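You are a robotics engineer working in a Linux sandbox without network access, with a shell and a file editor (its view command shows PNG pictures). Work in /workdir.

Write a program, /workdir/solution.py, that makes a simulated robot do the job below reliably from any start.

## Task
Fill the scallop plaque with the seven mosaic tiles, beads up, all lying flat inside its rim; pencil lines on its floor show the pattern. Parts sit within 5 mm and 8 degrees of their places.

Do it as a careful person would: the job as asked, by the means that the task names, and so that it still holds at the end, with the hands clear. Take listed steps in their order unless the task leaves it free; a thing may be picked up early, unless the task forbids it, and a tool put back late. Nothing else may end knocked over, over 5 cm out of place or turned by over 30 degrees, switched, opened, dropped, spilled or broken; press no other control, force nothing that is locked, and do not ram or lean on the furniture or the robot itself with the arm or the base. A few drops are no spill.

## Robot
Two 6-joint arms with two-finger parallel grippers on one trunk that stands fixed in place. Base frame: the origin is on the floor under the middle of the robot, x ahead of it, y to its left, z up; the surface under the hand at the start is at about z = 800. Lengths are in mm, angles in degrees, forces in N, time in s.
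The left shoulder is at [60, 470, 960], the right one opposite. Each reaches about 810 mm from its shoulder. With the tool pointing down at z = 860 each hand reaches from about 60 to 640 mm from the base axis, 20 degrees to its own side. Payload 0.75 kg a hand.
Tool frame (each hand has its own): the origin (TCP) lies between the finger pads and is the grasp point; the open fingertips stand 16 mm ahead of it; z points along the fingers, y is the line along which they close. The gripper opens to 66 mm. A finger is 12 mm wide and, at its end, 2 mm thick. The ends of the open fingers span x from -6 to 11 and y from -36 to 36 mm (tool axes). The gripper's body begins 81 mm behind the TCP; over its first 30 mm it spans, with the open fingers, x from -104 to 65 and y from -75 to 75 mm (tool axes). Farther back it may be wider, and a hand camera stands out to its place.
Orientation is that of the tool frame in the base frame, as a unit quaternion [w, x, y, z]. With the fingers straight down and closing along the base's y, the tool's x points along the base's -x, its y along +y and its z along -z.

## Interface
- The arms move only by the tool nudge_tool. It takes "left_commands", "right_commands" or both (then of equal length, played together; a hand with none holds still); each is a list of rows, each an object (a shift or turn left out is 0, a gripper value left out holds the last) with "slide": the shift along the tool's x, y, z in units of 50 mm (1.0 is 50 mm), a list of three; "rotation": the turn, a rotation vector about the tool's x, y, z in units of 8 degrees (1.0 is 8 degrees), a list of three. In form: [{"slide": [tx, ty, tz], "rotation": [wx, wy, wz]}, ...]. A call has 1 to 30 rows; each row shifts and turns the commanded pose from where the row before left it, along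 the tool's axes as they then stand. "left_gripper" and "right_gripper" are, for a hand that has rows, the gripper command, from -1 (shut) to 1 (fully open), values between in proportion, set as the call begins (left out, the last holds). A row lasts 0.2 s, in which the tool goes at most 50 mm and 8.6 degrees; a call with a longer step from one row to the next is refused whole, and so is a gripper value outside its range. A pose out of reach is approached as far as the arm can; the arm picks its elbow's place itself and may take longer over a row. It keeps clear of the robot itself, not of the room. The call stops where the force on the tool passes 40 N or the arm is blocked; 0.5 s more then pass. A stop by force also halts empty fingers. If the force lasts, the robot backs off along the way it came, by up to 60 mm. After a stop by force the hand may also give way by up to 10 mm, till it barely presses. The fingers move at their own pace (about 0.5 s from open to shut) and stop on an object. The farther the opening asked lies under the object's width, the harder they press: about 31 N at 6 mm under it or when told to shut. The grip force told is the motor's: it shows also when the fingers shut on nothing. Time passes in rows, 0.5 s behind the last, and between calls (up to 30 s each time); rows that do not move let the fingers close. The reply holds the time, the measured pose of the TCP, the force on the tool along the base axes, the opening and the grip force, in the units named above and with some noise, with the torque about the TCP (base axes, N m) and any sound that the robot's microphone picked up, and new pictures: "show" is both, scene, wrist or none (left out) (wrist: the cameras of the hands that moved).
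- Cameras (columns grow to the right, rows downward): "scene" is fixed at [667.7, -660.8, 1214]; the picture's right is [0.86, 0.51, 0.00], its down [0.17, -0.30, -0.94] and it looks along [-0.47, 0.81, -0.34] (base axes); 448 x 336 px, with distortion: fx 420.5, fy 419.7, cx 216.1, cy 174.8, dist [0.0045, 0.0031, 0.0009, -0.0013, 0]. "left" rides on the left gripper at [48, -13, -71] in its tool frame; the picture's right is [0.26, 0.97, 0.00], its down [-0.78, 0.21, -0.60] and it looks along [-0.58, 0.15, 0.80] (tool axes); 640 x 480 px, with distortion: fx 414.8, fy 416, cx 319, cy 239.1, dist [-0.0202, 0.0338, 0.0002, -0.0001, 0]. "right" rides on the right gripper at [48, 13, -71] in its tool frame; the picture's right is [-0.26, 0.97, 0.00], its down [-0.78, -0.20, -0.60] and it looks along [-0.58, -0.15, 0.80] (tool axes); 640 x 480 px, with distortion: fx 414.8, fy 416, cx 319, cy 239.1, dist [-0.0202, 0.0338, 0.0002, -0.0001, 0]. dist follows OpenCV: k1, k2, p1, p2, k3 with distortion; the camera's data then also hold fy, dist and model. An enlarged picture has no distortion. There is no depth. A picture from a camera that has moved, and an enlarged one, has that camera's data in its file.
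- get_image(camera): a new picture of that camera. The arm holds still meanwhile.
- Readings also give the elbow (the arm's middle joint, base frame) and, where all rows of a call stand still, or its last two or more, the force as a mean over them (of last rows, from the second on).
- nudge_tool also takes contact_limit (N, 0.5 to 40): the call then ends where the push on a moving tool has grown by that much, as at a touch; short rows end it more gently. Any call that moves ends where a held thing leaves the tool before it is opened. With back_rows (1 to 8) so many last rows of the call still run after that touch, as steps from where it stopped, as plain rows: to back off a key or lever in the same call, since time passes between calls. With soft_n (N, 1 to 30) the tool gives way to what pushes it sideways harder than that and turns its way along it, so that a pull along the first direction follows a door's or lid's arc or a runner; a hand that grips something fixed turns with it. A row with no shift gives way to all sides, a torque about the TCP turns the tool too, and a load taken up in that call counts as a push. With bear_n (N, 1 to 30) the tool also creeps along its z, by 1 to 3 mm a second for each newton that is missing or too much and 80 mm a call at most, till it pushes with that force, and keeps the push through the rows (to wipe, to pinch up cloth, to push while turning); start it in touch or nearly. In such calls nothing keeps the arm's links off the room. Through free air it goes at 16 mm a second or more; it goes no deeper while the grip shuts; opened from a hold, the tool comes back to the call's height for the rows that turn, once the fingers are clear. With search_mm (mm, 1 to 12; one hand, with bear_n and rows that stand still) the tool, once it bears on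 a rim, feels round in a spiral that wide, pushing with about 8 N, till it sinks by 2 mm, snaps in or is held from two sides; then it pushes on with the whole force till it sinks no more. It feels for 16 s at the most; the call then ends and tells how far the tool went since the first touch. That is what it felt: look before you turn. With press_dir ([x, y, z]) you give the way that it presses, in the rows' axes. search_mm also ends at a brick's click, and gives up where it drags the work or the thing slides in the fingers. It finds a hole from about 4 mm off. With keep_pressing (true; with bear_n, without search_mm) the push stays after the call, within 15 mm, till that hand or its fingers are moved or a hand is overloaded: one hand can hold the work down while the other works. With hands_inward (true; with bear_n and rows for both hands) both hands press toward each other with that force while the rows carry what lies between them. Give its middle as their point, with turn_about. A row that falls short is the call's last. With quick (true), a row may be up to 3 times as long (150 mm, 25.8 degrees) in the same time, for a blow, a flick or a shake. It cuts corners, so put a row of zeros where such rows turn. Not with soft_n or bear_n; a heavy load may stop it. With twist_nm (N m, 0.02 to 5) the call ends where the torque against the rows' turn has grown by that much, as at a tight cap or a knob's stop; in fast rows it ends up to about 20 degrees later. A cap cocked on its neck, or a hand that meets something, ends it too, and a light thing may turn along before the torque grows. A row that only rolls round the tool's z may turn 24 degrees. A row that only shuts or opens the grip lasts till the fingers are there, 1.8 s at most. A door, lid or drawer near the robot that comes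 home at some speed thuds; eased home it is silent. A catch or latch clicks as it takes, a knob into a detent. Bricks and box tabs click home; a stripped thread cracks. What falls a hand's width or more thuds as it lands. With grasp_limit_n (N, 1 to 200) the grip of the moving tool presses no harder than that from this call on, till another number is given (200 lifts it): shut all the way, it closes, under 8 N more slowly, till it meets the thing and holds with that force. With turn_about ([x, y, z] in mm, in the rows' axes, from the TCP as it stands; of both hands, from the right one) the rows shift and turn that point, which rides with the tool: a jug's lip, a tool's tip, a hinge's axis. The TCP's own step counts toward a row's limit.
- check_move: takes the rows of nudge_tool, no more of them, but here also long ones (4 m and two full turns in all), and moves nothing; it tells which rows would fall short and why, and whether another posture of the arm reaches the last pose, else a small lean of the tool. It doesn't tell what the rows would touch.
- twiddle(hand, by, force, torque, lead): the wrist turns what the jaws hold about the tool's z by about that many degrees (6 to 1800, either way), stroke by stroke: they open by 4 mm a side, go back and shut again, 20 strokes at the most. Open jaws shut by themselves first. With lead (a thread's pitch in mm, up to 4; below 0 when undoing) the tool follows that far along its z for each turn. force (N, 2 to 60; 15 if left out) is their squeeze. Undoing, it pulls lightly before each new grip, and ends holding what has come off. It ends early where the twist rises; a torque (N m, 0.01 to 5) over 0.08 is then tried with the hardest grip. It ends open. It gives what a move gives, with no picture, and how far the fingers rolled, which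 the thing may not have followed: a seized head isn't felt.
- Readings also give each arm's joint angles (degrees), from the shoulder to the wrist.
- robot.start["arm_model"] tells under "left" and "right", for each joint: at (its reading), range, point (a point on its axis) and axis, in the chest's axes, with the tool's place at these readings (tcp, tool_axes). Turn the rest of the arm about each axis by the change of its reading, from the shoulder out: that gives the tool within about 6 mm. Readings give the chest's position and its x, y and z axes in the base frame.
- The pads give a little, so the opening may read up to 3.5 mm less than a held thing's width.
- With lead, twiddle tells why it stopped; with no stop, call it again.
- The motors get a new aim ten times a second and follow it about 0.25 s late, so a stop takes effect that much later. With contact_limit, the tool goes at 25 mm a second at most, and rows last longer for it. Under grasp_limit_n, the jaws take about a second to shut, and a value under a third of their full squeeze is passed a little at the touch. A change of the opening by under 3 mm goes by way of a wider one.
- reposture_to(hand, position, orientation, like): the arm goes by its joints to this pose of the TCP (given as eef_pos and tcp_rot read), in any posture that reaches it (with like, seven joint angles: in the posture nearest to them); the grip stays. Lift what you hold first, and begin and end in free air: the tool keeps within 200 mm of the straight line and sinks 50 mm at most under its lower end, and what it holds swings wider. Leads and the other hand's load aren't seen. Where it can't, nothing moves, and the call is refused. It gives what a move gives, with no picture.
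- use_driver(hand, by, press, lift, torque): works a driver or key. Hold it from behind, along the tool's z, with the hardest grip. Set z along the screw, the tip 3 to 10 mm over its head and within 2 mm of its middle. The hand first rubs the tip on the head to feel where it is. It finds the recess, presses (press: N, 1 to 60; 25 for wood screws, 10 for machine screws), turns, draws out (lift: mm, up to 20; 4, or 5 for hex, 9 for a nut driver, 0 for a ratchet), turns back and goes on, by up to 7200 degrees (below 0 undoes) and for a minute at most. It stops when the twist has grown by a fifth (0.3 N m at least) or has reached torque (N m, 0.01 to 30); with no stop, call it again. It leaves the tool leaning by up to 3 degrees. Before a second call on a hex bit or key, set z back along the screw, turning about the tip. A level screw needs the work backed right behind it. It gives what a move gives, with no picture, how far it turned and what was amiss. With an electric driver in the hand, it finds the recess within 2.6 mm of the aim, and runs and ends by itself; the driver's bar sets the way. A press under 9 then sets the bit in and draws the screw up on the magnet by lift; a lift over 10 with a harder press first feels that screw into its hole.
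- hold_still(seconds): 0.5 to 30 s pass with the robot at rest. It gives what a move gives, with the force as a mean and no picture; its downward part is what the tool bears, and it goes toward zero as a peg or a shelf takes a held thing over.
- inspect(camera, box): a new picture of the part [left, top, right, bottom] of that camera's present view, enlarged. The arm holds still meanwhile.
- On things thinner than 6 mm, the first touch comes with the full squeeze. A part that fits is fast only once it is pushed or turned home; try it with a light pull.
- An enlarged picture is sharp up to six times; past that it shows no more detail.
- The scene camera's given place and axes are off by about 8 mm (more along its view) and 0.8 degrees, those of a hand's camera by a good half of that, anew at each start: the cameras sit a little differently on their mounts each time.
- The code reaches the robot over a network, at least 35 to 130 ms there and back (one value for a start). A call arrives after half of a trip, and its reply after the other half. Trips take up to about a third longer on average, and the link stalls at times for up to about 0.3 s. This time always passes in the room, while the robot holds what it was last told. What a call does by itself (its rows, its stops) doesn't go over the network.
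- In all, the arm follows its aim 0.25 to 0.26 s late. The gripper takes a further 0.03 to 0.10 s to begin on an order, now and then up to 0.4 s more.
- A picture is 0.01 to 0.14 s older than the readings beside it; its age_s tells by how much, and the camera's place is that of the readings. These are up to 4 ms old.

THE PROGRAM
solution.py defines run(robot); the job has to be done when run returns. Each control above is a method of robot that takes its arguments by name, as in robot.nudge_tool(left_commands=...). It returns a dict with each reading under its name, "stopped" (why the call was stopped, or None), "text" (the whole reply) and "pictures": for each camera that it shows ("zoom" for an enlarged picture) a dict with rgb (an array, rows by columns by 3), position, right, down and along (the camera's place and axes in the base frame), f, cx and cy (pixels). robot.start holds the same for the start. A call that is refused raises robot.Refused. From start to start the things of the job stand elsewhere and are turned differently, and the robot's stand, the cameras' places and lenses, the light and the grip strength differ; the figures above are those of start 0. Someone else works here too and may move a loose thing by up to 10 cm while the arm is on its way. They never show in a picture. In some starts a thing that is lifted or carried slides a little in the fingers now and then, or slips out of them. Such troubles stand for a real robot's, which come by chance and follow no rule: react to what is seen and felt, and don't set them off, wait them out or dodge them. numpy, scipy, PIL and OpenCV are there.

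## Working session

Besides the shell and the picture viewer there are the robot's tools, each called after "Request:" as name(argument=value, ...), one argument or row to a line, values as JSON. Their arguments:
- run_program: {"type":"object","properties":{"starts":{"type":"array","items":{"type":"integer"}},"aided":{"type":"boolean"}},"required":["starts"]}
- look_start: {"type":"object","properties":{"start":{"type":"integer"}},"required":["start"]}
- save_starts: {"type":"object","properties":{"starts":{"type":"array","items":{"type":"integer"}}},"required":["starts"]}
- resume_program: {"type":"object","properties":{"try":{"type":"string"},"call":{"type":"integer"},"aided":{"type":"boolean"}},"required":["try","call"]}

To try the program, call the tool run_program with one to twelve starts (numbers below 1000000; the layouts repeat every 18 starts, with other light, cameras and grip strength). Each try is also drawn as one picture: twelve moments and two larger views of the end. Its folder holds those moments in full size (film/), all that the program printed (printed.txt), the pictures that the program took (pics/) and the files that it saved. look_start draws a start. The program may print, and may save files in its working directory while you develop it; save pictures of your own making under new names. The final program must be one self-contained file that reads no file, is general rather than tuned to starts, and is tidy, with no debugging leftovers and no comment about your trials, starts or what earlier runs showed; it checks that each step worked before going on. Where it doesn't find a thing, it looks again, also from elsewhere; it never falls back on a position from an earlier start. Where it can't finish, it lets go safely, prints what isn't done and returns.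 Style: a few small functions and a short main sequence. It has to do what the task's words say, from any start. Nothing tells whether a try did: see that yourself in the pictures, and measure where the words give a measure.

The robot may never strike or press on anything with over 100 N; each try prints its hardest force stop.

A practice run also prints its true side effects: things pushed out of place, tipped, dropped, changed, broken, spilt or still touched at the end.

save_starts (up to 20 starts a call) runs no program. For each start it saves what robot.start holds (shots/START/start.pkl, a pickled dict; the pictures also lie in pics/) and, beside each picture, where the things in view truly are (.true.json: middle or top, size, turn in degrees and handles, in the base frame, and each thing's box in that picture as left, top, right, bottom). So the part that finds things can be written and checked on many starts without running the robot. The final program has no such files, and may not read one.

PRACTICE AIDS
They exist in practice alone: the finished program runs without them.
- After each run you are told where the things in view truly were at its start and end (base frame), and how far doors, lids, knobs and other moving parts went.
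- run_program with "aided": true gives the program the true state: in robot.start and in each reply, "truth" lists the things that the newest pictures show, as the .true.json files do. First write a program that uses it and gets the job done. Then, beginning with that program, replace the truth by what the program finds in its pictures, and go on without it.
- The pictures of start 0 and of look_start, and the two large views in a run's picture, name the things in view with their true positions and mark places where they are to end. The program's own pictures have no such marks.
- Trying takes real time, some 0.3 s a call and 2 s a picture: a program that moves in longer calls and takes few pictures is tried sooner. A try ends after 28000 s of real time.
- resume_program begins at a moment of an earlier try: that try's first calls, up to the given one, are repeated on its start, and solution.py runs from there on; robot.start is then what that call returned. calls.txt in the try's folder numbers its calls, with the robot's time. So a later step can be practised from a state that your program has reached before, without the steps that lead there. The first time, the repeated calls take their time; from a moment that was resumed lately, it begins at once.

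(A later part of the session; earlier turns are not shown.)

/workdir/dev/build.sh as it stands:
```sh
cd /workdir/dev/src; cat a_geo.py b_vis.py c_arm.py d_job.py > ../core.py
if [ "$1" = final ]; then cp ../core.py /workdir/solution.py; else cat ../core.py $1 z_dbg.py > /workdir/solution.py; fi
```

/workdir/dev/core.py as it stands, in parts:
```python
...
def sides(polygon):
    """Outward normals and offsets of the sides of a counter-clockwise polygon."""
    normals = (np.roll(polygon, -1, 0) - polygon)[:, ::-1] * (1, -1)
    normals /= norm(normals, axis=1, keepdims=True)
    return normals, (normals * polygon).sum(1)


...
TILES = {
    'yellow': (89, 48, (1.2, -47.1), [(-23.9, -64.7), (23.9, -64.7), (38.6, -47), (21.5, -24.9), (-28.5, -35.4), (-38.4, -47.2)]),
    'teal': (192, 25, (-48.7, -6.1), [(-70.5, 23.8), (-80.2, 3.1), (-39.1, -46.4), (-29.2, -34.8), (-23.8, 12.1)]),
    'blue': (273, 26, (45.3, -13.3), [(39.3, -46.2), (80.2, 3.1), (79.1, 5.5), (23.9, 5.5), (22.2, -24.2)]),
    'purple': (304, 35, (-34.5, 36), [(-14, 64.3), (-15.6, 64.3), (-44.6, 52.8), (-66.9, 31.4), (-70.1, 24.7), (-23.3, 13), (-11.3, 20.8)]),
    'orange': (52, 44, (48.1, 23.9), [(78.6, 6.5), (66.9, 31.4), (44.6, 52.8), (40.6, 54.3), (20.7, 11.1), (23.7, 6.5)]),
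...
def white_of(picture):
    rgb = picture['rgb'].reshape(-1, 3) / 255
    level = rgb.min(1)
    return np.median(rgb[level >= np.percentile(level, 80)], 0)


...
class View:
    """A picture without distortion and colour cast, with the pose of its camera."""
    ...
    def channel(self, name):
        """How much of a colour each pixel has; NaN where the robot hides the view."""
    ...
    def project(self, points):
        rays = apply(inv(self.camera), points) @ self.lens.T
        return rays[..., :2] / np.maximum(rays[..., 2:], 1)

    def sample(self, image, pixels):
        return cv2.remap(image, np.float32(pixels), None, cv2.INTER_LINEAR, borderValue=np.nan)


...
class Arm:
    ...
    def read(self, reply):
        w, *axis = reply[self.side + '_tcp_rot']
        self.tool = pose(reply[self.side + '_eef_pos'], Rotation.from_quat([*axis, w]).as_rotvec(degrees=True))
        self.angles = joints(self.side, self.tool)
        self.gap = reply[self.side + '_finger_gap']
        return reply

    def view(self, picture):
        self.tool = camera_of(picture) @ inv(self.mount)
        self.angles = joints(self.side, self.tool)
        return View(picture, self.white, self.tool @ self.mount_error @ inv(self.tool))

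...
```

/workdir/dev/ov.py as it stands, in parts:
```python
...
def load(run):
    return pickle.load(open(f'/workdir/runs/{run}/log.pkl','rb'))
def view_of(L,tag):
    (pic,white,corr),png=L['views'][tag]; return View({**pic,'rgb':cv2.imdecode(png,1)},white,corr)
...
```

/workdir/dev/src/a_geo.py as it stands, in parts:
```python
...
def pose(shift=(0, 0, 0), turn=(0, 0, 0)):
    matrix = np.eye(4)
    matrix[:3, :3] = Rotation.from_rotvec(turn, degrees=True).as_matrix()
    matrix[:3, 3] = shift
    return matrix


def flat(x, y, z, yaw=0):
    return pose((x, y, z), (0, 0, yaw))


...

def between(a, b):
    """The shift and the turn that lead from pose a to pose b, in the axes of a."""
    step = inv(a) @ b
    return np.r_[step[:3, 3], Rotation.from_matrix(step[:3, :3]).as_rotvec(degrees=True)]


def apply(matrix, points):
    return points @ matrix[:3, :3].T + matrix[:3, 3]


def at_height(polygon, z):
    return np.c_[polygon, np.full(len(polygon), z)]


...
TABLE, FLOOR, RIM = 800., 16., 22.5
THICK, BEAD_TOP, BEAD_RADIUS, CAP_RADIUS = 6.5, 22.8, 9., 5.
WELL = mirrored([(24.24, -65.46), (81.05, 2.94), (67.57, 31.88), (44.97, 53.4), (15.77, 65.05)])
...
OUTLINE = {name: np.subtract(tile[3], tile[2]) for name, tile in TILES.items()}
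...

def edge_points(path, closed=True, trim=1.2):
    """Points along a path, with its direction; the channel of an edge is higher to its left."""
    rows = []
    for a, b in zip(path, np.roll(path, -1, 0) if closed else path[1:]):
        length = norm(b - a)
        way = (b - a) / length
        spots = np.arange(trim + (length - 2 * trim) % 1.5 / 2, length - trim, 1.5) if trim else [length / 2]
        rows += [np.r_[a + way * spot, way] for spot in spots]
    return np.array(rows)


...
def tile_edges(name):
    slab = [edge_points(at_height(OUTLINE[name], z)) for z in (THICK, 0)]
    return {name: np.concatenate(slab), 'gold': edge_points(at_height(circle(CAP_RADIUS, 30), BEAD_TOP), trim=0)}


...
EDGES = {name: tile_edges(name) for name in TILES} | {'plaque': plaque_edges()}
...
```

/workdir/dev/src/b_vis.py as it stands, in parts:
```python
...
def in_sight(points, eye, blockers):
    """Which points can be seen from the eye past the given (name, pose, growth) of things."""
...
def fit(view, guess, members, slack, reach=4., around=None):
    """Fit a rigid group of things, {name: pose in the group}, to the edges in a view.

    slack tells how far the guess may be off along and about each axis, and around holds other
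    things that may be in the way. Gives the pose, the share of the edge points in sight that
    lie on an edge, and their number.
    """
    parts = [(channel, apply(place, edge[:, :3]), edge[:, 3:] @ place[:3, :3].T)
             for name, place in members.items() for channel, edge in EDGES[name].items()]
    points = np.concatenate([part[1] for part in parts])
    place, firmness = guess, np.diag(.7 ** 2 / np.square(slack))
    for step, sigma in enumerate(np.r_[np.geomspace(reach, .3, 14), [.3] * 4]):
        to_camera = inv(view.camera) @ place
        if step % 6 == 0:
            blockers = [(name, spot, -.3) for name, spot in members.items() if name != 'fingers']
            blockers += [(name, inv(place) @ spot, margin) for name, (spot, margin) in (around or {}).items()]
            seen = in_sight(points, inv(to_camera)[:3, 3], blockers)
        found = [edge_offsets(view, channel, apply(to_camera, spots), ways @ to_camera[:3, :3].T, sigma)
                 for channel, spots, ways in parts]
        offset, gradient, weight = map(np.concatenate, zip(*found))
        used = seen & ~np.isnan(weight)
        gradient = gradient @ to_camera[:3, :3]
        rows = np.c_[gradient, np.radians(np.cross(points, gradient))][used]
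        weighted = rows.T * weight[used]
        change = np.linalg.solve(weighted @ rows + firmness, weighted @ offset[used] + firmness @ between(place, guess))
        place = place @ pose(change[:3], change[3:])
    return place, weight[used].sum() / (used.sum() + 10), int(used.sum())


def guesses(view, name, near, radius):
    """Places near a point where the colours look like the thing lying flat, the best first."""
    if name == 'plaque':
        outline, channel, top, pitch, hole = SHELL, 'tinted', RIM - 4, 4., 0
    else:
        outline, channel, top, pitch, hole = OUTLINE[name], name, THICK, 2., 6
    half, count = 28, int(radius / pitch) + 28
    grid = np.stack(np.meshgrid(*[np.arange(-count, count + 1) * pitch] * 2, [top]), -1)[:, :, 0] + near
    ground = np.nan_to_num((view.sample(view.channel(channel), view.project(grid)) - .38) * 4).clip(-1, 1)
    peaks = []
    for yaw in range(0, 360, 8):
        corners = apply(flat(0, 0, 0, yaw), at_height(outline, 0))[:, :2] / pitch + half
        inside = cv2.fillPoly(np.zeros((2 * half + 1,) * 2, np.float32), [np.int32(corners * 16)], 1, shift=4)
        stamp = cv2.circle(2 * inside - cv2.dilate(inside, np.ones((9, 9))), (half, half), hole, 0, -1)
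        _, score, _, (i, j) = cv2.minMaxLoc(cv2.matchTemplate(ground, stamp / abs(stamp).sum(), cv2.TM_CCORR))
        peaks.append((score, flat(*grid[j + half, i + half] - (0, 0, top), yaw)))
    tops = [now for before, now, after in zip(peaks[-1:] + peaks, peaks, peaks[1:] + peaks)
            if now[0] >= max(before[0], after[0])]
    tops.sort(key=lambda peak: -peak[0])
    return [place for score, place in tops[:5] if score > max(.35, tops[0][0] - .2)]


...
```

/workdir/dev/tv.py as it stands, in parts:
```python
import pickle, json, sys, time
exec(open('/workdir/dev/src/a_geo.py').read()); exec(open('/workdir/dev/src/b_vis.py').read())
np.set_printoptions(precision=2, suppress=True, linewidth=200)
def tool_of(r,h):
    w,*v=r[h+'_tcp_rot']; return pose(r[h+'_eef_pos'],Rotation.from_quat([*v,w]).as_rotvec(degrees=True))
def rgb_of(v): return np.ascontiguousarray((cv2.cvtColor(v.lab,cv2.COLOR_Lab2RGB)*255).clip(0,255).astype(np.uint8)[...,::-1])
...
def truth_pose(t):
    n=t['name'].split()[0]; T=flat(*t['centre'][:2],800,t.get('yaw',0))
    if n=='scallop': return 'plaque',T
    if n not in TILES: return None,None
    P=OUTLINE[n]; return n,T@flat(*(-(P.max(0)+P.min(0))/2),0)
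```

View /workdir/dev/v.png

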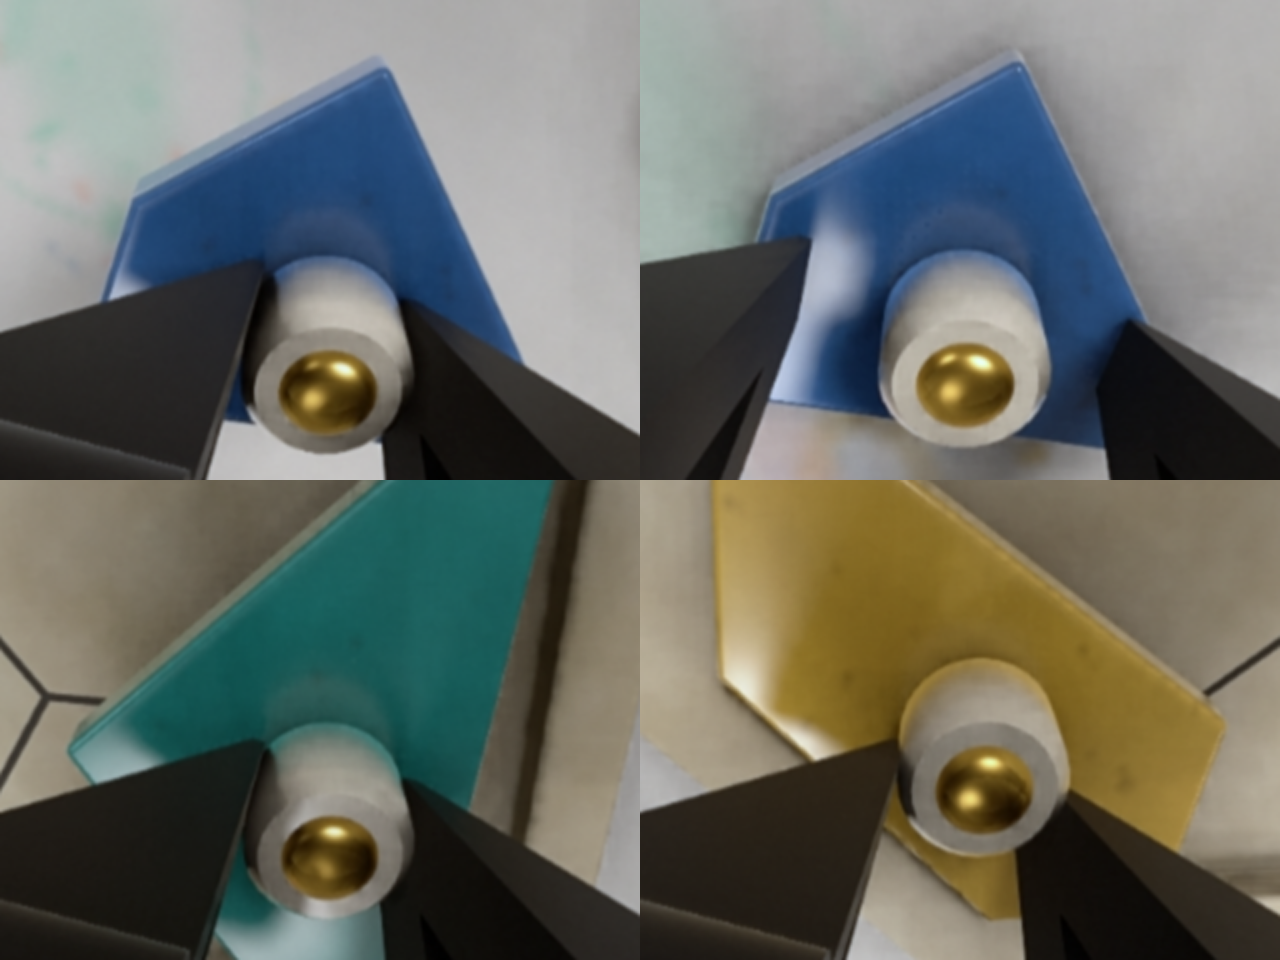

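```bash
cd /workdir/dev; cat tv.py; python3 - <<'EOF'
import re
p='src/a_geo.py'; s=open(p).read()
s=s.replace('''def edge_points(path, closed=True, trim=1.2):
    """Points along a path, with its direction; the channel of an edge is higher to its left."""''','''def edge_points(path, closed=True, trim=1.2, facing=(-1, 1)):
    """Points along a path, with its direction; the channel of an edge is higher to its left.

    The edge counts only where the cosine between its right side and the way to the eye is in facing.
    """''')
s=s.replace("rows += [np.r_[a + way * spot, way] for spot in spots]","rows += [np.r_[a + way * spot, way, facing] for spot in spots]")
s=s.replace('''    slab = [edge_points(at_height(OUTLINE[name], z)) for z in (THICK, 0)]
''','''    """The glazed sides lose their colour at a grazing view; then the colour ends at the upper edge."""
    slab = [edge_points(at_height(OUTLINE[name], z), facing=facing) for z, facing in ((THICK, (-1, .45)), (0, (.36, 1)))]
''')
s=s.replace("THICK, BEAD_TOP, BEAD_RADIUS, CAP_RADIUS = 6.5, 22.8, 9., 5.","THICK, BEAD, BEAD_TOP, BEAD_RADIUS, CAP_RADIUS = 6.5, 15., 22.8, 9., 5.")
open(p,'w').write(s)
p='src/b_vis.py'; s=open(p).read()
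old=s[s.index("    parts = [(channel, apply(place, edge[:, :3])"):s.index("        found = [edge_offsets")]
new='''    parts = [(channel, apply(spot, edge[:, :3]), edge[:, 3:6] @ spot[:3, :3].T, edge[:, 6:])
             for name, spot in members.items() for channel, edge in EDGES[name].items()]
    points, along, facing = (np.concatenate(column) for column in list(zip(*parts))[1:])
    place, firmness = guess, np.diag(.7 ** 2 / np.square(slack))
    for step, sigma in enumerate(np.r_[np.geomspace(reach, .3, 14), [.3] * 4]):
        to_camera = inv(view.camera) @ place
        if step % 6 == 0:
            eye = inv(to_camera)[:3, 3]
            blockers = [(name, spot, -.3) for name, spot in members.items() if name != 'fingers']
            blockers += [(name, inv(place) @ spot, margin) for name, (spot, margin) in (around or {}).items()]
            cosine = np.cross(eye - points, along)[:, 2] / norm(eye - points, axis=1)
            seen = in_sight(points, eye, blockers) & (cosine >= facing[:, 0]) & (cosine <= facing[:, 1])
'''
s=s.replace(old,new).replace("for channel, spots, ways in parts]","for channel, spots, ways, _ in parts]")
open(p,'w').write(s)
EOF
cat >> src/a_geo.py <<'EOF'
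EOF
python3 - <<'EOF'
p='/workdir/dev/src/b_vis.py'; s=open(p).read()
s=s.replace('''def guesses(view''','''def fit_held(view, tool, name, held, reach):
    """Fit a tile whose bead lies between the finger pads; gives its pose in the tool and the share found."""
    x, _, z = apply(held, np.array([0, 0, BEAD]))
    pivot = pose((x, 0, z), (0, np.degrees(np.arctan2(held[0, 2], held[2, 2])), 0))
    seat = flat(0, 0, -BEAD, yaw_of(inv(pivot) @ held))
    place, share, _ = fit(view, tool @ pivot, {name: seat}, np.array((1, .3, 1, .2, 1, 2)) * reach, reach)
    return inv(tool) @ place @ seat, share


def guesses(view''')
open(p,'w').write(s)
p='/workdir/dev/src/a_geo.py'; s=open(p).read()
s=s.replace('''def between(a, b):''','''def yaw_of(place):
    return np.degrees(np.arctan2(place[1, 0], place[0, 0]))


def between(a, b):''')
open(p,'w').write(s)
EOF
sh build.sh; cat > rh.py <<'EOF'
from ov import *
np.set_printoptions(precision=1,suppress=True,linewidth=200)
L=load(sys.argv[1]); held={}; last=None
for t,fn,guess,members,slack,reach,around,r in L['fits']:
    if fn!='check_hold': continue
    name=list(members)[0]; v=view_of(L,t); pic,_,corr=L['views'][t][0]
    P0=L['views'][(0,t[1])][0][0]
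    c=[c for c in L['calls'][:t[0]] if t[1]+'_eef_pos' in c[2]][-1][2]; tool=tool_of(c,t[1])
    if last is None or t[0]-last>14: H=inv(tool)@guess; print('--',name,apply(H,np.array([0,0,16.5])),np.degrees(H[:2,2]))
    last=t[0]
    H,share=fit_held(v,tool,name,H,2.5); O=inv(tool)@r[0]
    print(t,name,'new',apply(H,np.array([0,0,16.5])),np.degrees(H[:2,2]),'%.2f'%share,' old',apply(O,np.array([0,0,16.5])),np.degrees(O[:2,2]),'%.2f'%r[1])
EOF
python3 rh.py 010_start9 | awk 'NR%3==1 || /^--/'
```

```text
import pickle, json, sys, time
exec(open('/workdir/dev/src/a_geo.py').read()); exec(open('/workdir/dev/src/b_vis.py').read())
np.set_printoptions(precision=2, suppress=True, linewidth=200)
def tool_of(r,h):
    w,*v=r[h+'_tcp_rot']; return pose(r[h+'_eef_pos'],Rotation.from_quat([*v,w]).as_rotvec(degrees=True))
def rgb_of(v): return np.ascontiguousarray((cv2.cvtColor(v.lab,cv2.COLOR_Lab2RGB)*255).clip(0,255).astype(np.uint8)[...,::-1])
def draw(im,v,place,members,k=1,col=(0,0,255),around=None):
    bl=[(n,place@s,-.3) for n,s in members.items() if n!='fingers']+[(n,s,m) for n,(s,m) in (around or {}).items()]
    for n,s in members.items():
        for e in EDGES[n].values():
            X=apply(place@s,e[:,:3]); X=X[in_sight(X,v.camera[:3,3],bl)]
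            for u in v.project(X):
                if abs(u).max()<2000: cv2.circle(im,tuple(((u+.5)*k*16-8).round().astype(int)),8*k//2,col,-1,cv2.LINE_AA,4)
def truth_pose(t):
    n=t['name'].split()[0]; T=flat(*t['centre'][:2],800,t.get('yaw',0))
    if n=='scallop': return 'plaque',T
    if n not in TILES: return None,None
    P=OUTLINE[n]; return n,T@flat(*(-(P.max(0)+P.min(0))/2),0)
-- yellow [ 0.9 -0.5  8.3] [-8.9 -0.3]
-- yellow [ 8.2  0.3 13.6] [-0.1 -0.4]
(70, 'left') yellow new [ 8.9  0.7 12.7] [-1.1 -0.2] 0.77  old [ 8.7  0.8 13.1] [-0.3 -0.4] 0.75
(79, 'left') yellow new [ 8.7  0.1 12.9] [-1.1  0. ] 0.66  old [ 8.6  0.2 13.1] [-0.6  0.1] 0.60
(89, 'left') yellow new [ 8.8 -0.  13. ] [-0.8  0. ] 0.67  old [ 8.7  0.  13.3] [-0.1  0.1] 0.61
(101, 'left') yellow new [ 8.9 -0.1 12.9] [-0.9  0. ] 0.66  old [ 8.8 -0.  13.1] [-0.4  0.1] 0.58
(111, 'left') yellow new [ 8.7  0.1 12.8] [-1.  0.] 0.64  old [ 8.6  0.2 13. ] [-0.6  0.1] 0.59
(123, 'left') yellow new [ 8.8 -0.1 12.9] [-0.8  0. ] 0.66  old [ 8.7 -0.  13.2] [-0.2  0.2] 0.60
(133, 'left') yellow new [ 8.8 -0.  12.9] [-1.  0.] 0.66  old [ 8.7  0.  13.1] [-0.5  0.1] 0.59
(143, 'left') yellow new [ 8.8 -0.2 13. ] [-0.8  0.1] 0.65  old [ 8.6 -0.1 13.3] [-0.   0.2] 0.60
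(155, 'left') yellow new [ 8.3 -0.  12.9] [-0.9  0.1] 0.64  old [ 8.2  0.  13.1] [-0.4  0.2] 0.59
(165, 'left') yellow new [ 8.6 -0.1 12.7] [-0.6  0.1] 0.69  old [ 8.4  0.  13.2] [0.3 0.4] 0.62
-- teal [3.  0.1 9.9] [-9.  -0.4]
(191, 'right') teal new [ 3.9 -0.   9.4] [-8.5 -0.1] 0.75  old [ 3.8 -0.1  9.7] [-8.3 -0.4] 0.75
-- teal [ 1.6 -0.7 10.4] [ 0.5 -0.2]
(232, 'left') teal new [3.1 0.5 8.7] [-0.4  0. ] 0.78  old [2.4 0.7 9.9] [ 0.3 -1.2] 0.69
(243, 'left') teal new [2.8 0.6 8.7] [-0.6  0.1] 0.82  old [ 2.   0.9 10.2] [ 0.1 -1. ] 0.68
(253, 'left') teal new [2.6 0.4 9. ] [-0.7 -0. ] 0.81  old [ 1.7  0.7 10.5] [-0.  -1.5] 0.67
(265, 'left') teal new [2.8 0.7 8.8] [-0.9  0. ] 0.80  old [ 1.8  1.1 10.5] [-0.2 -1. ] 0.62
(275, 'left') teal new [2.6 0.6 8.7] [-0.9  0. ] 0.81  old [ 1.6  1.  10.4] [-0.3 -1. ] 0.65
(285, 'left') teal new [2.9 0.6 9. ] [-0.8 -0. ] 0.80  old [ 2.   1.  10.6] [-0.1 -1.2] 0.65
-- blue [1.7 0.1 7.2] [-0.2 -0.2]
(321, 'left') blue new [ 1.9 -0.1  7.1] [-0.2 -0. ] 0.79  old [ 3.1 -0.6  4.1] [ 6.2 -3.7] 0.78
(333, 'left') blue new [ 2.2 -0.2  7. ] [ 0.7 -0. ] 0.80  old [ 3.3 -0.8  3.9] [ 7. -4.] 0.80
(343, 'left') blue new [ 2.  -0.   6.9] [ 1.  -0.1] 0.79  old [ 3.1 -0.6  4.1] [ 6.8 -3.9] 0.80
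(355, 'left') blue new [ 2.3 -0.1  6.7] [ 1.  -0.1] 0.79  old [ 3.5 -0.7  3.8] [ 7.1 -4.3] 0.79
(365, 'left') blue new [2.1 0.  7.6] [ 1.3 -0.1] 0.79  old [ 3.2 -0.5  4.7] [ 7.  -4.1] 0.82
(375, 'left') blue new [2.2 0.1 7.1] [ 1.5 -0.1] 0.79  old [ 3.3 -0.4  4.2] [ 7.2 -4. ] 0.82
(387, 'left') blue new [2.1 0.  7.4] [ 1.  -0.1] 0.79  old [ 3.2 -0.5  4.3] [ 7. -4.] 0.82
(397, 'left') blue new [ 2.3 -0.1  7.2] [ 1.3 -0.1] 0.79  old [ 3.3 -0.6  4.3] [ 6.9 -3.8] 0.81
(408, 'left') blue new [2.  0.1 6.9] [ 1.2 -0.1] 0.81  old [ 3.1 -0.3  4. ] [ 6.9 -3.7] 0.81
```

```bash
cd /workdir/dev; cat t1.py; python3 ov.py 010_start7 3 $(grep -c . /dev/null; python3 - <<'EOF'
import pickle
L=pickle.load(open('/workdir/runs/010_start7/log.pkl','rb')); print(*[t[0] for t in L['views'] if t[0]>0 and t[1]=='right'])
EOF
) 2>&1 | tail -3; cut -c1-120 ../runs/010_start7/trace.txt;  cut -c1-120 ../runs/010_start3/trace.txt
```

```text
from tv import *
ims=[]
for n in range(int(sys.argv[1]),int(sys.argv[2])):
    s=pickle.load(open(f'../shots/{n}/start.pkl','rb'))
    for h in ('left','right'):
        t0=time.time()
        T=dict(truth_pose(t) for t in json.load(open(f'../shots/{n}/pics/000_{h}.true.json'))['things'])
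        p=s['pictures'][h]; v=View(p,white_of(p)); tool=tool_of(s,h); im=rgb_of(v)
        F,q,c=fit(v,tool,{'fingers':np.eye(4)},(4,4,4,.2,.2,.2),5.); draw(im,v,F,{'fingers':np.eye(4)},col=(0,255,0))
        print(n,h,'fingers',between(tool,F),'%.2f'%q,c)
        v=View(p,white_of(p),tool@inv(F))
        for name in ['plaque',*TILES]:
            R=[fit(v,g,{name:np.eye(4)},(20,20,12,2,2,15),5. if name=='plaque' else 3.) for g in guesses(v,name,(450,100,800),400)]
            if not R: continue
            R.sort(key=lambda r:-r[1]); P,q,c=R[0]
            print('   ',name,between(T[name],P).round(1) if name in T else None,c,np.array([r[1] for r in R]))
            draw(im,v,P,{name:np.eye(4)})
        ims.append(im)
print(time.time()-t0)
cv2.imwrite('v.png',np.vstack([np.hstack(ims[i:i+3]) for i in range(0,len(ims)-2,3)][:3]))
[0 0]  locate blue [416.  270.1 796.5   2.1   1.7 -54.9] 0.89
[0 0]  locate plaque [349.3   7.6 806.5   2.2   0.8 -20.7] 0.94
[0 0]  locate purple [ 372.8 -202.9  792.2    1.7   -0.9   69.6] 0.84
[3 9]    step r [ 330. -470. 1040.] err [ 4.9  2.2 -1.2] [-0.1  0.7 -0. ] lead [-0.43, -1.52, -0.01, -0.01, 0.04, -0.58]
[4 12]    step l [ 400.4  150.4 1071.2] err [0.9 0.9 0.2] [0.3 0.1 0. ] lead [-0.07, -0.36, -0.4, -0.18, -0.14, 0.03] F 
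[5 12]  locate orange [465.4 381.2 803.9   4.2  -1.7  80.7] 0.82
[5 12]  locate green [309.9 194.1 796.7   1.    3.4 -84.5] 0.89
[6 15]    step l [ 400.1  380.5 1071.2] err [ 4.4 -2.2 -8.2] [-0.1  1.4 -0.2] lead [0.19, -2.13, 0.19, 0.03, -0.11, 0.2]
[7 15]  locate pink [238.9 326.  799.9   3.9   1.2  74.4] 0.80
[8 19]    step l [ 448.2  150.  1045.5] err [-5.3  6.9  9.7] [-0.4 -0.3  0.3] lead [-0.09, 0.22, -1.66, 0.22, -0.09, 0.2
[10 23]    step l [ 559.9  380.5 1071.2] err [ 3.1 -0.3  0.1] [ 0.5 -0.6 -0.4] lead [0.15, -0.4, -0.48, -0.25, -0.18, -0
[12 27]    step l [ 330.  470. 1040.] err [ 3.7 -0.6 -1.8] [-0.3  0.8  0.6] lead [0.04, -1.58, 0.16, 0.16, -0.3, 0.18] F
[13 30]    step r [ 380.5 -160.1 1071.2] err [ 2.3 -5.9  4.8] [ 0.5 -0.6  0. ] lead [0.3, -0.63, -0.44, 0.13, 0.14, 0.28
[14 30]  locate teal [ 280.6 -235.9  795.4    0.4    1.4  -75.1] 0.86
[15 33]    step r [ 283.1  -15.9 1045.5] err [-1.9  1.6  4.4] [ 0.6  0.4 -0.3] lead [0.16, -0.48, 0.22, -0.31, -0.25, -0
[17 35]    step r [ 428.2 -160.  1045.5] err [  0.8   5.6 -16.1] [-1.4  1.4  0.7] lead [-0.36, -2.71, 0.74, -0.14, -0.5,
[19 38]    step r [ 439.   -61.  1027.7] err [ 0.2 -9.  13. ] [ 0.5 -0.7 -0.9] lead [0.14, -0.46, -0.63, 0.19, -0.49, -0
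[0 0]  locate plaque [476.6  77.9 802.9   1.2  -1.3 -92.4] 0.92
[0 0]  locate orange [566.4 335.8 802.   -2.2  -0.8 112.3] 0.77
[0 0]  locate green [425.5 248.2 799.6  -3.6  -0.6 174.8] 0.87
[0 0]  locate pink [565.7 245.6 805.1   0.2  -1.3 -75.2] 0.73
[0 0]  locate yellow [427.9 -77.7 793.6  -2.5  -0.1  11. ] 0.86
[0 0]  locate blue [606.   32.4 793.3  -0.8   0.9 -89.5] 0.69
[0 0]  locate purple [ 539.7 -245.6  801.8   -1.8    3.4  137. ] 0.77
[3 8]    step r [ 330. -470. 1040.] err [ 5.6  1.8 -0.9] [0.  1.1 0. ] lead [-0.42, -1.97, 0.58, 0.07, -0.42, -0.42] F [
[4 10]    step l [ 400.4  150.4 1071.2] err [-0.3 -0.1  0.7] [ 0.  -0.3 -0.4] lead [0.15, -0.25, -0.85, -0.3, 0.28, -0.3
[6 13]    step l [ 400.1  380.5 1071.2] err [ 4.6 -0.3 -4.8] [-0.1  1.2  0.1] lead [0.07, -1.72, -0.29, -0.13, 0.11, 0.0
[8 16]    step l [ 448.2  150.  1045.5] err [-2.8  5.3 10.3] [-0.7 -0.2  0.5] lead [-0.32, -0.07, -0.99, 0.32, -0.18, 0.
[10 20]    step l [ 559.9  380.5 1071.2] err [ 0.2 -3.2 -2.4] [ 0.4 -0.2 -0.8] lead [0.16, 0.03, -1.59, -0.09, 0.5, -0.3
[12 24]    step l [ 330.  470. 1040.] err [6.5 0.  3.1] [-0.2  0.6  0.8] lead [0.12, -1.4, 0.2, 0.0, -0.26, 0.36] F [7.1
[13 27]    step r [ 379.9 -159.5 1071.2] err [-0.3 -5.7  7.3] [ 1.  -0.5 -0.2] lead [0.13, -0.27, -0.58, -0.23, 0.15, -0
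[15 29]    step r [ 380.   -71.8 1045.5] err [-2.  -1.   0.9] [-0.5  0.   0.7] lead [-0.1, -0.2, -0.59, 0.22, -0.52, 0.2
[17 32]    step r [ 484.1 -256.9 1045.5] err [  3.4   4.1 -14.8] [-0.4  1.2  0.1] lead [-0.38, -2.08, -0.56, 0.26, -0.01
[19 34]    step r [ 468.6  -83.7 1027.7] err [-1.8 -7.3 14.9] [ 1.  -0.9 -0.3] lead [0.19, 0.37, -2.12, -0.02, 0.34, 0.4
```

```bash
cd /workdir/dev; cat > miss.py <<'EOF'
from ov import *
ims=[]
for run,name,ns in (('010_start7','yellow',(14,16,18)),('010_start3','teal',(14,18,20))):
    L=load(run)
    for n in ns:
        v=view_of(L,(n,'right')); im=rgb_of(v); G=guesses(v,name,(430,100,800),450)
        R=[fit(v,g,{name:np.eye(4)},(20,20,12,3,3,15),3.) for g in G]
        print(run,n,[(between(np.eye(4),r[0]).round(),round(r[1],2),r[2]) for r in R])
        ims.append(cv2.resize(im,None,fx=.66,fy=.66,interpolation=cv2.INTER_AREA))
cv2.imwrite('v.png',np.vstack([np.hstack(ims[:3]),np.hstack(ims[3:])]))
EOF
python3 miss.py
```

```text
010_start7 14 []
010_start7 16 [(array([796., 154., 805.,   0.,  -1.,  30.]), np.float64(0.01), 104), (array([ 779.,  148.,  796.,    0.,   -0., -149.]), np.float64(0.03), 89)]
010_start7 18 [(array([ 883., -305.,  734.,   -4.,   -0., -106.]), np.float64(0.36), 149), (array([ 844., -294.,  758.,   -9.,    1., -120.]), np.float64(0.36), 135), (array([ 791., -276.,  792.,    3.,    5.,   62.]), np.float64(0.34), 135)]
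010_start3 14 []
010_start3 18 []
010_start3 20 []
```

View /workdir/dev/v.png

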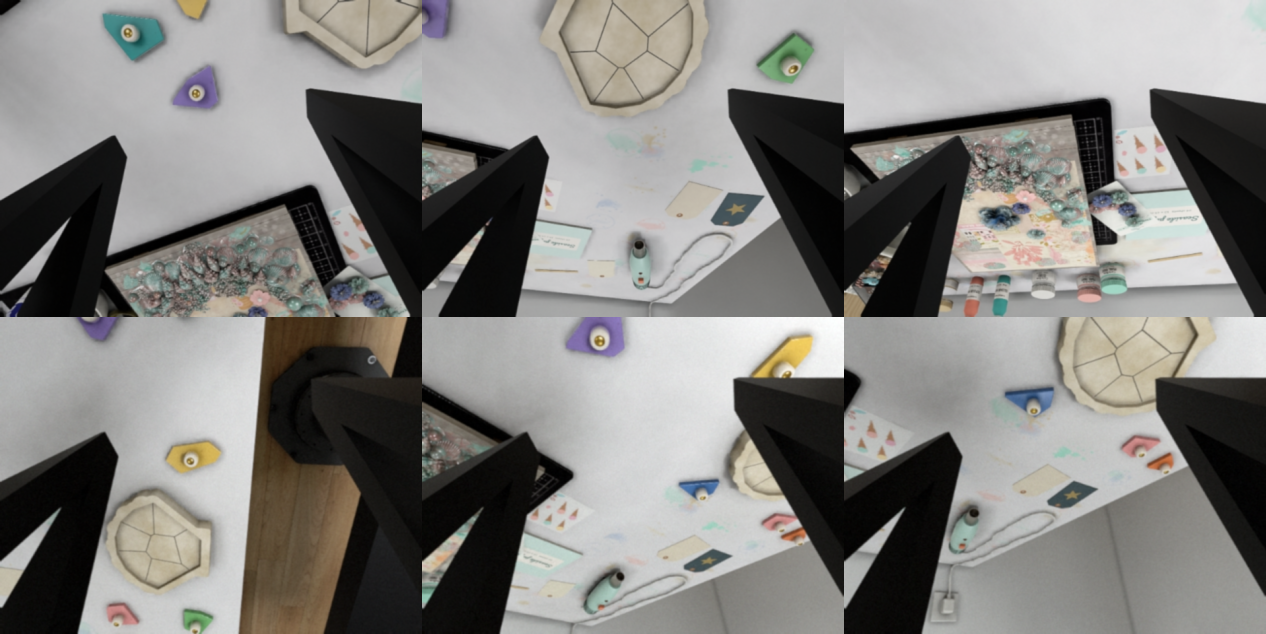

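```bash
cd /workdir/dev; cat > t3.py <<'EOF'
from tv import *
good=[];bad=[];dz={}
for n in range(int(sys.argv[1]),int(sys.argv[2])):
    s=pickle.load(open(f'../shots/{n}/start.pkl','rb'))
    for h in ('left','right'):
        T=dict(truth_pose(t) for t in json.load(open(f'../shots/{n}/pics/000_{h}.true.json'))['things'])
        p=s['pictures'][h]; v=View(p,white_of(p)); tool=tool_of(s,h)
        F,q,c=fit(v,tool,{'fingers':np.eye(4)},(4,4,4,.2,.2,.2),5.)
        v=View(p,white_of(p),tool@inv(F))
        for name in ['plaque',*TILES]:
            for g in guesses(v,name,(430,100,800),450):
                P,q,c=fit(v,g,{name:np.eye(4)},(20,20,12,3,3,15),5. if name=='plaque' else 3.)
                e=between(T[name],P) if name in T else np.full(6,999.)
                ok=norm(e[:2])<45 and abs(e[5])<8
                if c>(200 if name=='plaque' else 60): (good if ok else bad).append((round(q,2),c,name,n,h,'yaw' if norm(e[:2])<45 and not ok else ''))
print('good',sorted(good)[:25], np.median([g[0] for g in good]), len(good)); print('bad',sorted([b for b in bad if b[-1]==''])[-10:]); print('yaw',sorted([b for b in bad if b[-1]])[-10:])
EOF
(python3 t3.py 0 9 > /tmp/a.txt &) ; python3 t3.py 9 18 | sed 's/np.float64//g'; sleep 8; sed 's/np.float64//g' /tmp/a.txt
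```

```text
good [((0.58), 156, 'teal', 13, 'right', ''), ((0.69), 142, 'yellow', 10, 'right', ''), ((0.71), 105, 'yellow', 11, 'right', ''), ((0.74), 138, 'orange', 10, 'left', ''), ((0.76), 144, 'orange', 13, 'left', ''), ((0.77), 179, 'yellow', 17, 'right', ''), ((0.78), 145, 'blue', 13, 'left', ''), ((0.79), 69, 'blue', 16, 'left', ''), ((0.79), 141, 'teal', 12, 'right', ''), ((0.79), 143, 'green', 12, 'left', ''), ((0.79), 145, 'teal', 11, 'right', ''), ((0.8), 79, 'purple', 16, 'right', ''), ((0.8), 143, 'green', 11, 'left', ''), ((0.8), 149, 'yellow', 15, 'right', ''), ((0.8), 163, 'yellow', 12, 'right', ''), ((0.8), 172, 'orange', 9, 'left', ''), ((0.81), 73, 'purple', 14, 'right', ''), ((0.81), 158, 'teal', 10, 'right', ''), ((0.82), 121, 'purple', 17, 'right', ''), ((0.82), 128, 'orange', 12, 'left', ''), ((0.82), 134, 'blue', 17, 'left', ''), ((0.82), 143, 'blue', 11, 'left', ''), ((0.82), 149, 'yellow', 16, 'right', ''), ((0.82), 152, 'teal', 17, 'right', ''), ((0.82), 154, 'teal', 9, 'right', '')] 0.825 50
bad [((0.53), 173, 'pink', 9, 'left', ''), ((0.54), 121, 'pink', 15, 'left', ''), ((0.54), 144, 'pink', 9, 'left', ''), ((0.54), 146, 'pink', 9, 'left', ''), ((0.55), 143, 'pink', 11, 'left', ''), ((0.56), 131, 'pink', 11, 'left', ''), ((0.56), 144, 'teal', 10, 'right', ''), ((0.58), 94, 'pink', 14, 'left', ''), ((0.59), 130, 'pink', 11, 'left', ''), ((0.65), 98, 'pink', 14, 'left', '')]
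yaw [((0.68), 138, 'orange', 16, 'left', 'yaw'), ((0.68), 143, 'green', 17, 'left', 'yaw'), ((0.69), 89, 'orange', 14, 'left', 'yaw'), ((0.69), 143, 'green', 17, 'left', 'yaw'), ((0.7), 141, 'yellow', 15, 'right', 'yaw'), ((0.71), 131, 'orange', 15, 'left', 'yaw'), ((0.75), 133, 'green', 17, 'left', 'yaw'), ((0.77), 126, 'orange', 11, 'left', 'yaw'), ((0.77), 128, 'orange', 11, 'left', 'yaw'), ((0.79), 91, 'orange', 14, 'left', 'yaw')]
good [((0.61), 154, 'teal', 4, 'right', ''), ((0.65), 176, 'pink', 6, 'left', ''), ((0.67), 118, 'purple', 6, 'right', ''), ((0.69), 144, 'teal', 8, 'right', ''), ((0.71), 115, 'purple', 0, 'right', ''), ((0.73), 138, 'orange', 1, 'left', ''), ((0.75), 127, 'orange', 6, 'left', ''), ((0.75), 145, 'blue', 4, 'left', ''), ((0.76), 96, 'yellow', 2, 'right', ''), ((0.76), 162, 'orange', 3, 'left', ''), ((0.77), 128, 'orange', 4, 'left', ''), ((0.77), 184, 'yellow', 0, 'right', ''), ((0.79), 63, 'purple', 2, 'right', ''), ((0.79), 165, 'teal', 2, 'right', ''), ((0.8), 84, 'blue', 3, 'right', ''), ((0.8), 113, 'orange', 2, 'left', ''), ((0.8), 132, 'blue', 6, 'left', ''), ((0.8), 138, 'orange', 0, 'left', ''), ((0.8), 141, 'purple', 3, 'right', ''), ((0.8), 141, 'purple', 3, 'right', ''), ((0.8), 143, 'green', 6, 'left', ''), ((0.8), 158, 'yellow', 6, 'right', ''), ((0.8), 557, 'plaque', 6, 'left', ''), ((0.81), 145, 'blue', 8, 'left', ''), ((0.81), 155, 'teal', 6, 'right', '')] 0.81 51
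bad [((0.5), 74, 'pink', 1, 'right', ''), ((0.5), 129, 'pink', 8, 'right', ''), ((0.5), 135, 'pink', 2, 'left', ''), ((0.51), 129, 'pink', 8, 'right', ''), ((0.51), 143, 'pink', 1, 'left', ''), ((0.51), 143, 'pink', 4, 'left', ''), ((0.56), 143, 'pink', 1, 'left', ''), ((0.58), 143, 'pink', 1, 'left', ''), ((0.59), 120, 'pink', 2, 'left', ''), ((0.69), 124, 'orange', 6, 'left', '')]
yaw [((0.69), 98, 'purple', 0, 'right', 'yaw'), ((0.69), 155, 'orange', 8, 'left', 'yaw'), ((0.7), 82, 'yellow', 4, 'right', 'yaw'), ((0.7), 128, 'green', 4, 'left', 'yaw'), ((0.7), 134, 'pink', 0, 'left', 'yaw'), ((0.7), 134, 'pink', 0, 'left', 'yaw'), ((0.7), 139, 'yellow', 2, 'right', 'yaw'), ((0.73), 83, 'blue', 3, 'right', 'yaw'), ((0.73), 140, 'orange', 8, 'left', 'yaw'), ((0.76), 95, 'green', 8, 'left', 'yaw')]
```

```bash
cd /workdir/dev; cat > t4.py <<'EOF'
from tv import *
def overlap(view,name,place):
    top=at_height(OUTLINE[name],THICK); grid=np.stack(np.meshgrid(*[np.arange(-60,60,1.)]*2,[THICK]),-1)[:,:,0]
    normals,offsets=sides(OUTLINE[name]); out=(grid[...,:2]@normals.T-offsets).max(-1)
    lv=(view.sample(view.channel(name),view.project(apply(place,grid)))>.38)*1.; ok=~np.isnan(view.sample(view.channel(name),view.project(apply(place,grid))))
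    clear=in_sight(apply(place,grid).reshape(-1,3)+(0,0,.5),view.camera[:3,3],[(name,place,-.3)]).reshape(ok.shape)
    low=grid-(0,0,THICK); 
    eye=apply(inv(place),view.camera[:3,3]); low=grid+(grid-eye)*THICK/(eye[2]-THICK); outl=(low[...,:2]@normals.T-offsets).max(-1)
    ins=(out<0)&ok&clear; outs=(out>0)&(outl>0)&(out<12)&ok&clear
    return 1-((1-lv[ins]).sum()+lv[outs].sum())/max(ins.sum(),1)
rows=[]
for n in range(int(sys.argv[1]),int(sys.argv[2])):
    s=pickle.load(open(f'../shots/{n}/start.pkl','rb'))
    for h in ('left','right'):
        T=dict(truth_pose(t) for t in json.load(open(f'../shots/{n}/pics/000_{h}.true.json'))['things'])
        p=s['pictures'][h]; v=View(p,white_of(p)); tool=tool_of(s,h)
        F,q,c=fit(v,tool,{'fingers':np.eye(4)},(4,4,4,.2,.2,.2),5.)
        v=View(p,white_of(p),tool@inv(F))
        for name in TILES:
            R=[]
            for g in guesses(v,name,(430,100,800),450):
                P,q,c=fit(v,g,{name:np.eye(4)},(20,20,12,3,3,15),3.)
                e=between(T[name],P) if name in T else np.full(6,999.)
                R.append((norm(e[:2])<45 and abs(e[5])<8,norm(e[:2])<45,q,c,overlap(v,name,P),P[2,3]-800,norm(between(np.eye(4),P@inv(flat(0,0,0,yaw_of(P))))[3:5])))
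            rows.append((n,h,name,R))
pickle.dump(rows,open(f'/tmp/t4_{sys.argv[1]}.pkl','wb'))
EOF
(python3 t4.py 0 9 &) ; python3 t4.py 9 18; sleep 10; python3 - <<'EOF'
import pickle
rows=pickle.load(open('/tmp/t4_0.pkl','rb'))+pickle.load(open('/tmp/t4_9.pkl','rb'))
f=lambda r:'q%.2f c%d o%.2f z%.0f t%.0f'%r[2:]
for n,h,name,R in rows:
    g=[r for r in R if r[0]]; b=[r for r in R if not r[0] and r[3]>60]
    g=max(g,key=lambda r:r[2]) if g else None; b=max(b,key=lambda r:r[2]) if b else None
    if b and b[2]>.56 and (not g or g[2]-b[2]<.13) or g and g[2]<.7: print(n,h,name,'| true',g and f(g),'| false',b and f(b),b and b[1])
EOF
```

```text
0 left orange | true q0.80 c138 o0.95 z2 t2 | false q0.67 c138 o0.82 z-7 t7 True
0 right purple | true q0.71 c115 o0.97 z-16 t3 | false q0.69 c98 o0.89 z-22 t1 True
1 left pink | true None | false q0.58 c143 o0.72 z-11 t9 False
2 left orange | true q0.80 c113 o0.94 z-8 t2 | false q0.68 c141 o0.83 z-9 t8 True
2 left pink | true None | false q0.59 c120 o0.85 z-29 t3 False
2 right yellow | true q0.76 c96 o0.99 z-4 t3 | false q0.70 c139 o0.92 z-30 t7 True
3 left orange | true q0.76 c162 o0.99 z5 t1 | false q0.68 c123 o0.91 z21 t4 True
3 right blue | true q0.80 c84 o0.90 z-9 t2 | false q0.73 c83 o0.76 z-31 t8 True
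4 left orange | true q0.77 c128 o0.90 z-12 t4 | false q0.67 c125 o0.70 z-19 t12 True
4 left green | true q0.82 c129 o0.97 z-4 t4 | false q0.70 c128 o0.87 z1 t5 True
4 right yellow | true q0.82 c88 o0.98 z-5 t2 | false q0.70 c82 o0.86 z19 t9 True
4 right teal | true q0.61 c154 o0.56 z-5 t3 | false q0.36 c91 o0.57 z18 t9 True
6 left orange | true q0.75 c127 o0.95 z-11 t3 | false q0.69 c124 o0.81 z-19 t8 False
6 left pink | true q0.65 c176 o0.80 z12 t3 | false q0.43 c143 o0.74 z6 t9 True
6 right purple | true q0.67 c118 o0.77 z-4 t2 | false q0.52 c110 o0.75 z-3 t6 True
8 left orange | true q0.83 c118 o0.94 z-9 t2 | false q0.73 c140 o0.88 z-6 t5 True
8 left green | true q0.82 c97 o0.96 z-9 t2 | false q0.76 c95 o0.88 z-1 t1 True
8 right teal | true q0.69 c144 o0.87 z-2 t5 | false q0.27 c167 o0.52 z31 t11 True
10 right yellow | true q0.69 c142 o0.94 z5 t1 | false q0.49 c192 o0.82 z-0 t5 True
11 left orange | true q0.83 c126 o0.93 z-24 t4 | false q0.77 c128 o0.79 z-18 t5 True
11 left pink | true None | false q0.59 c130 o0.78 z-32 t11 False
11 right yellow | true q0.71 c105 o0.98 z3 t2 | false q0.59 c106 o0.90 z15 t4 True
12 right teal | true q0.79 c141 o0.97 z-2 t1 | false q0.67 c109 o0.75 z4 t11 True
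13 right teal | true q0.58 c156 o0.55 z4 t1 | false q0.42 c149 o0.52 z8 t16 True
14 left orange | true q0.83 c90 o0.96 z-2 t0 | false q0.79 c91 o0.93 z14 t5 True
14 left pink | true None | false q0.65 c98 o0.89 z-15 t5 False
15 right yellow | true q0.80 c149 o0.98 z-2 t1 | false q0.70 c141 o0.86 z1 t3 True
17 left green | true q0.85 c143 o0.90 z3 t1 | false q0.75 c133 o0.71 z-3 t4 True
```

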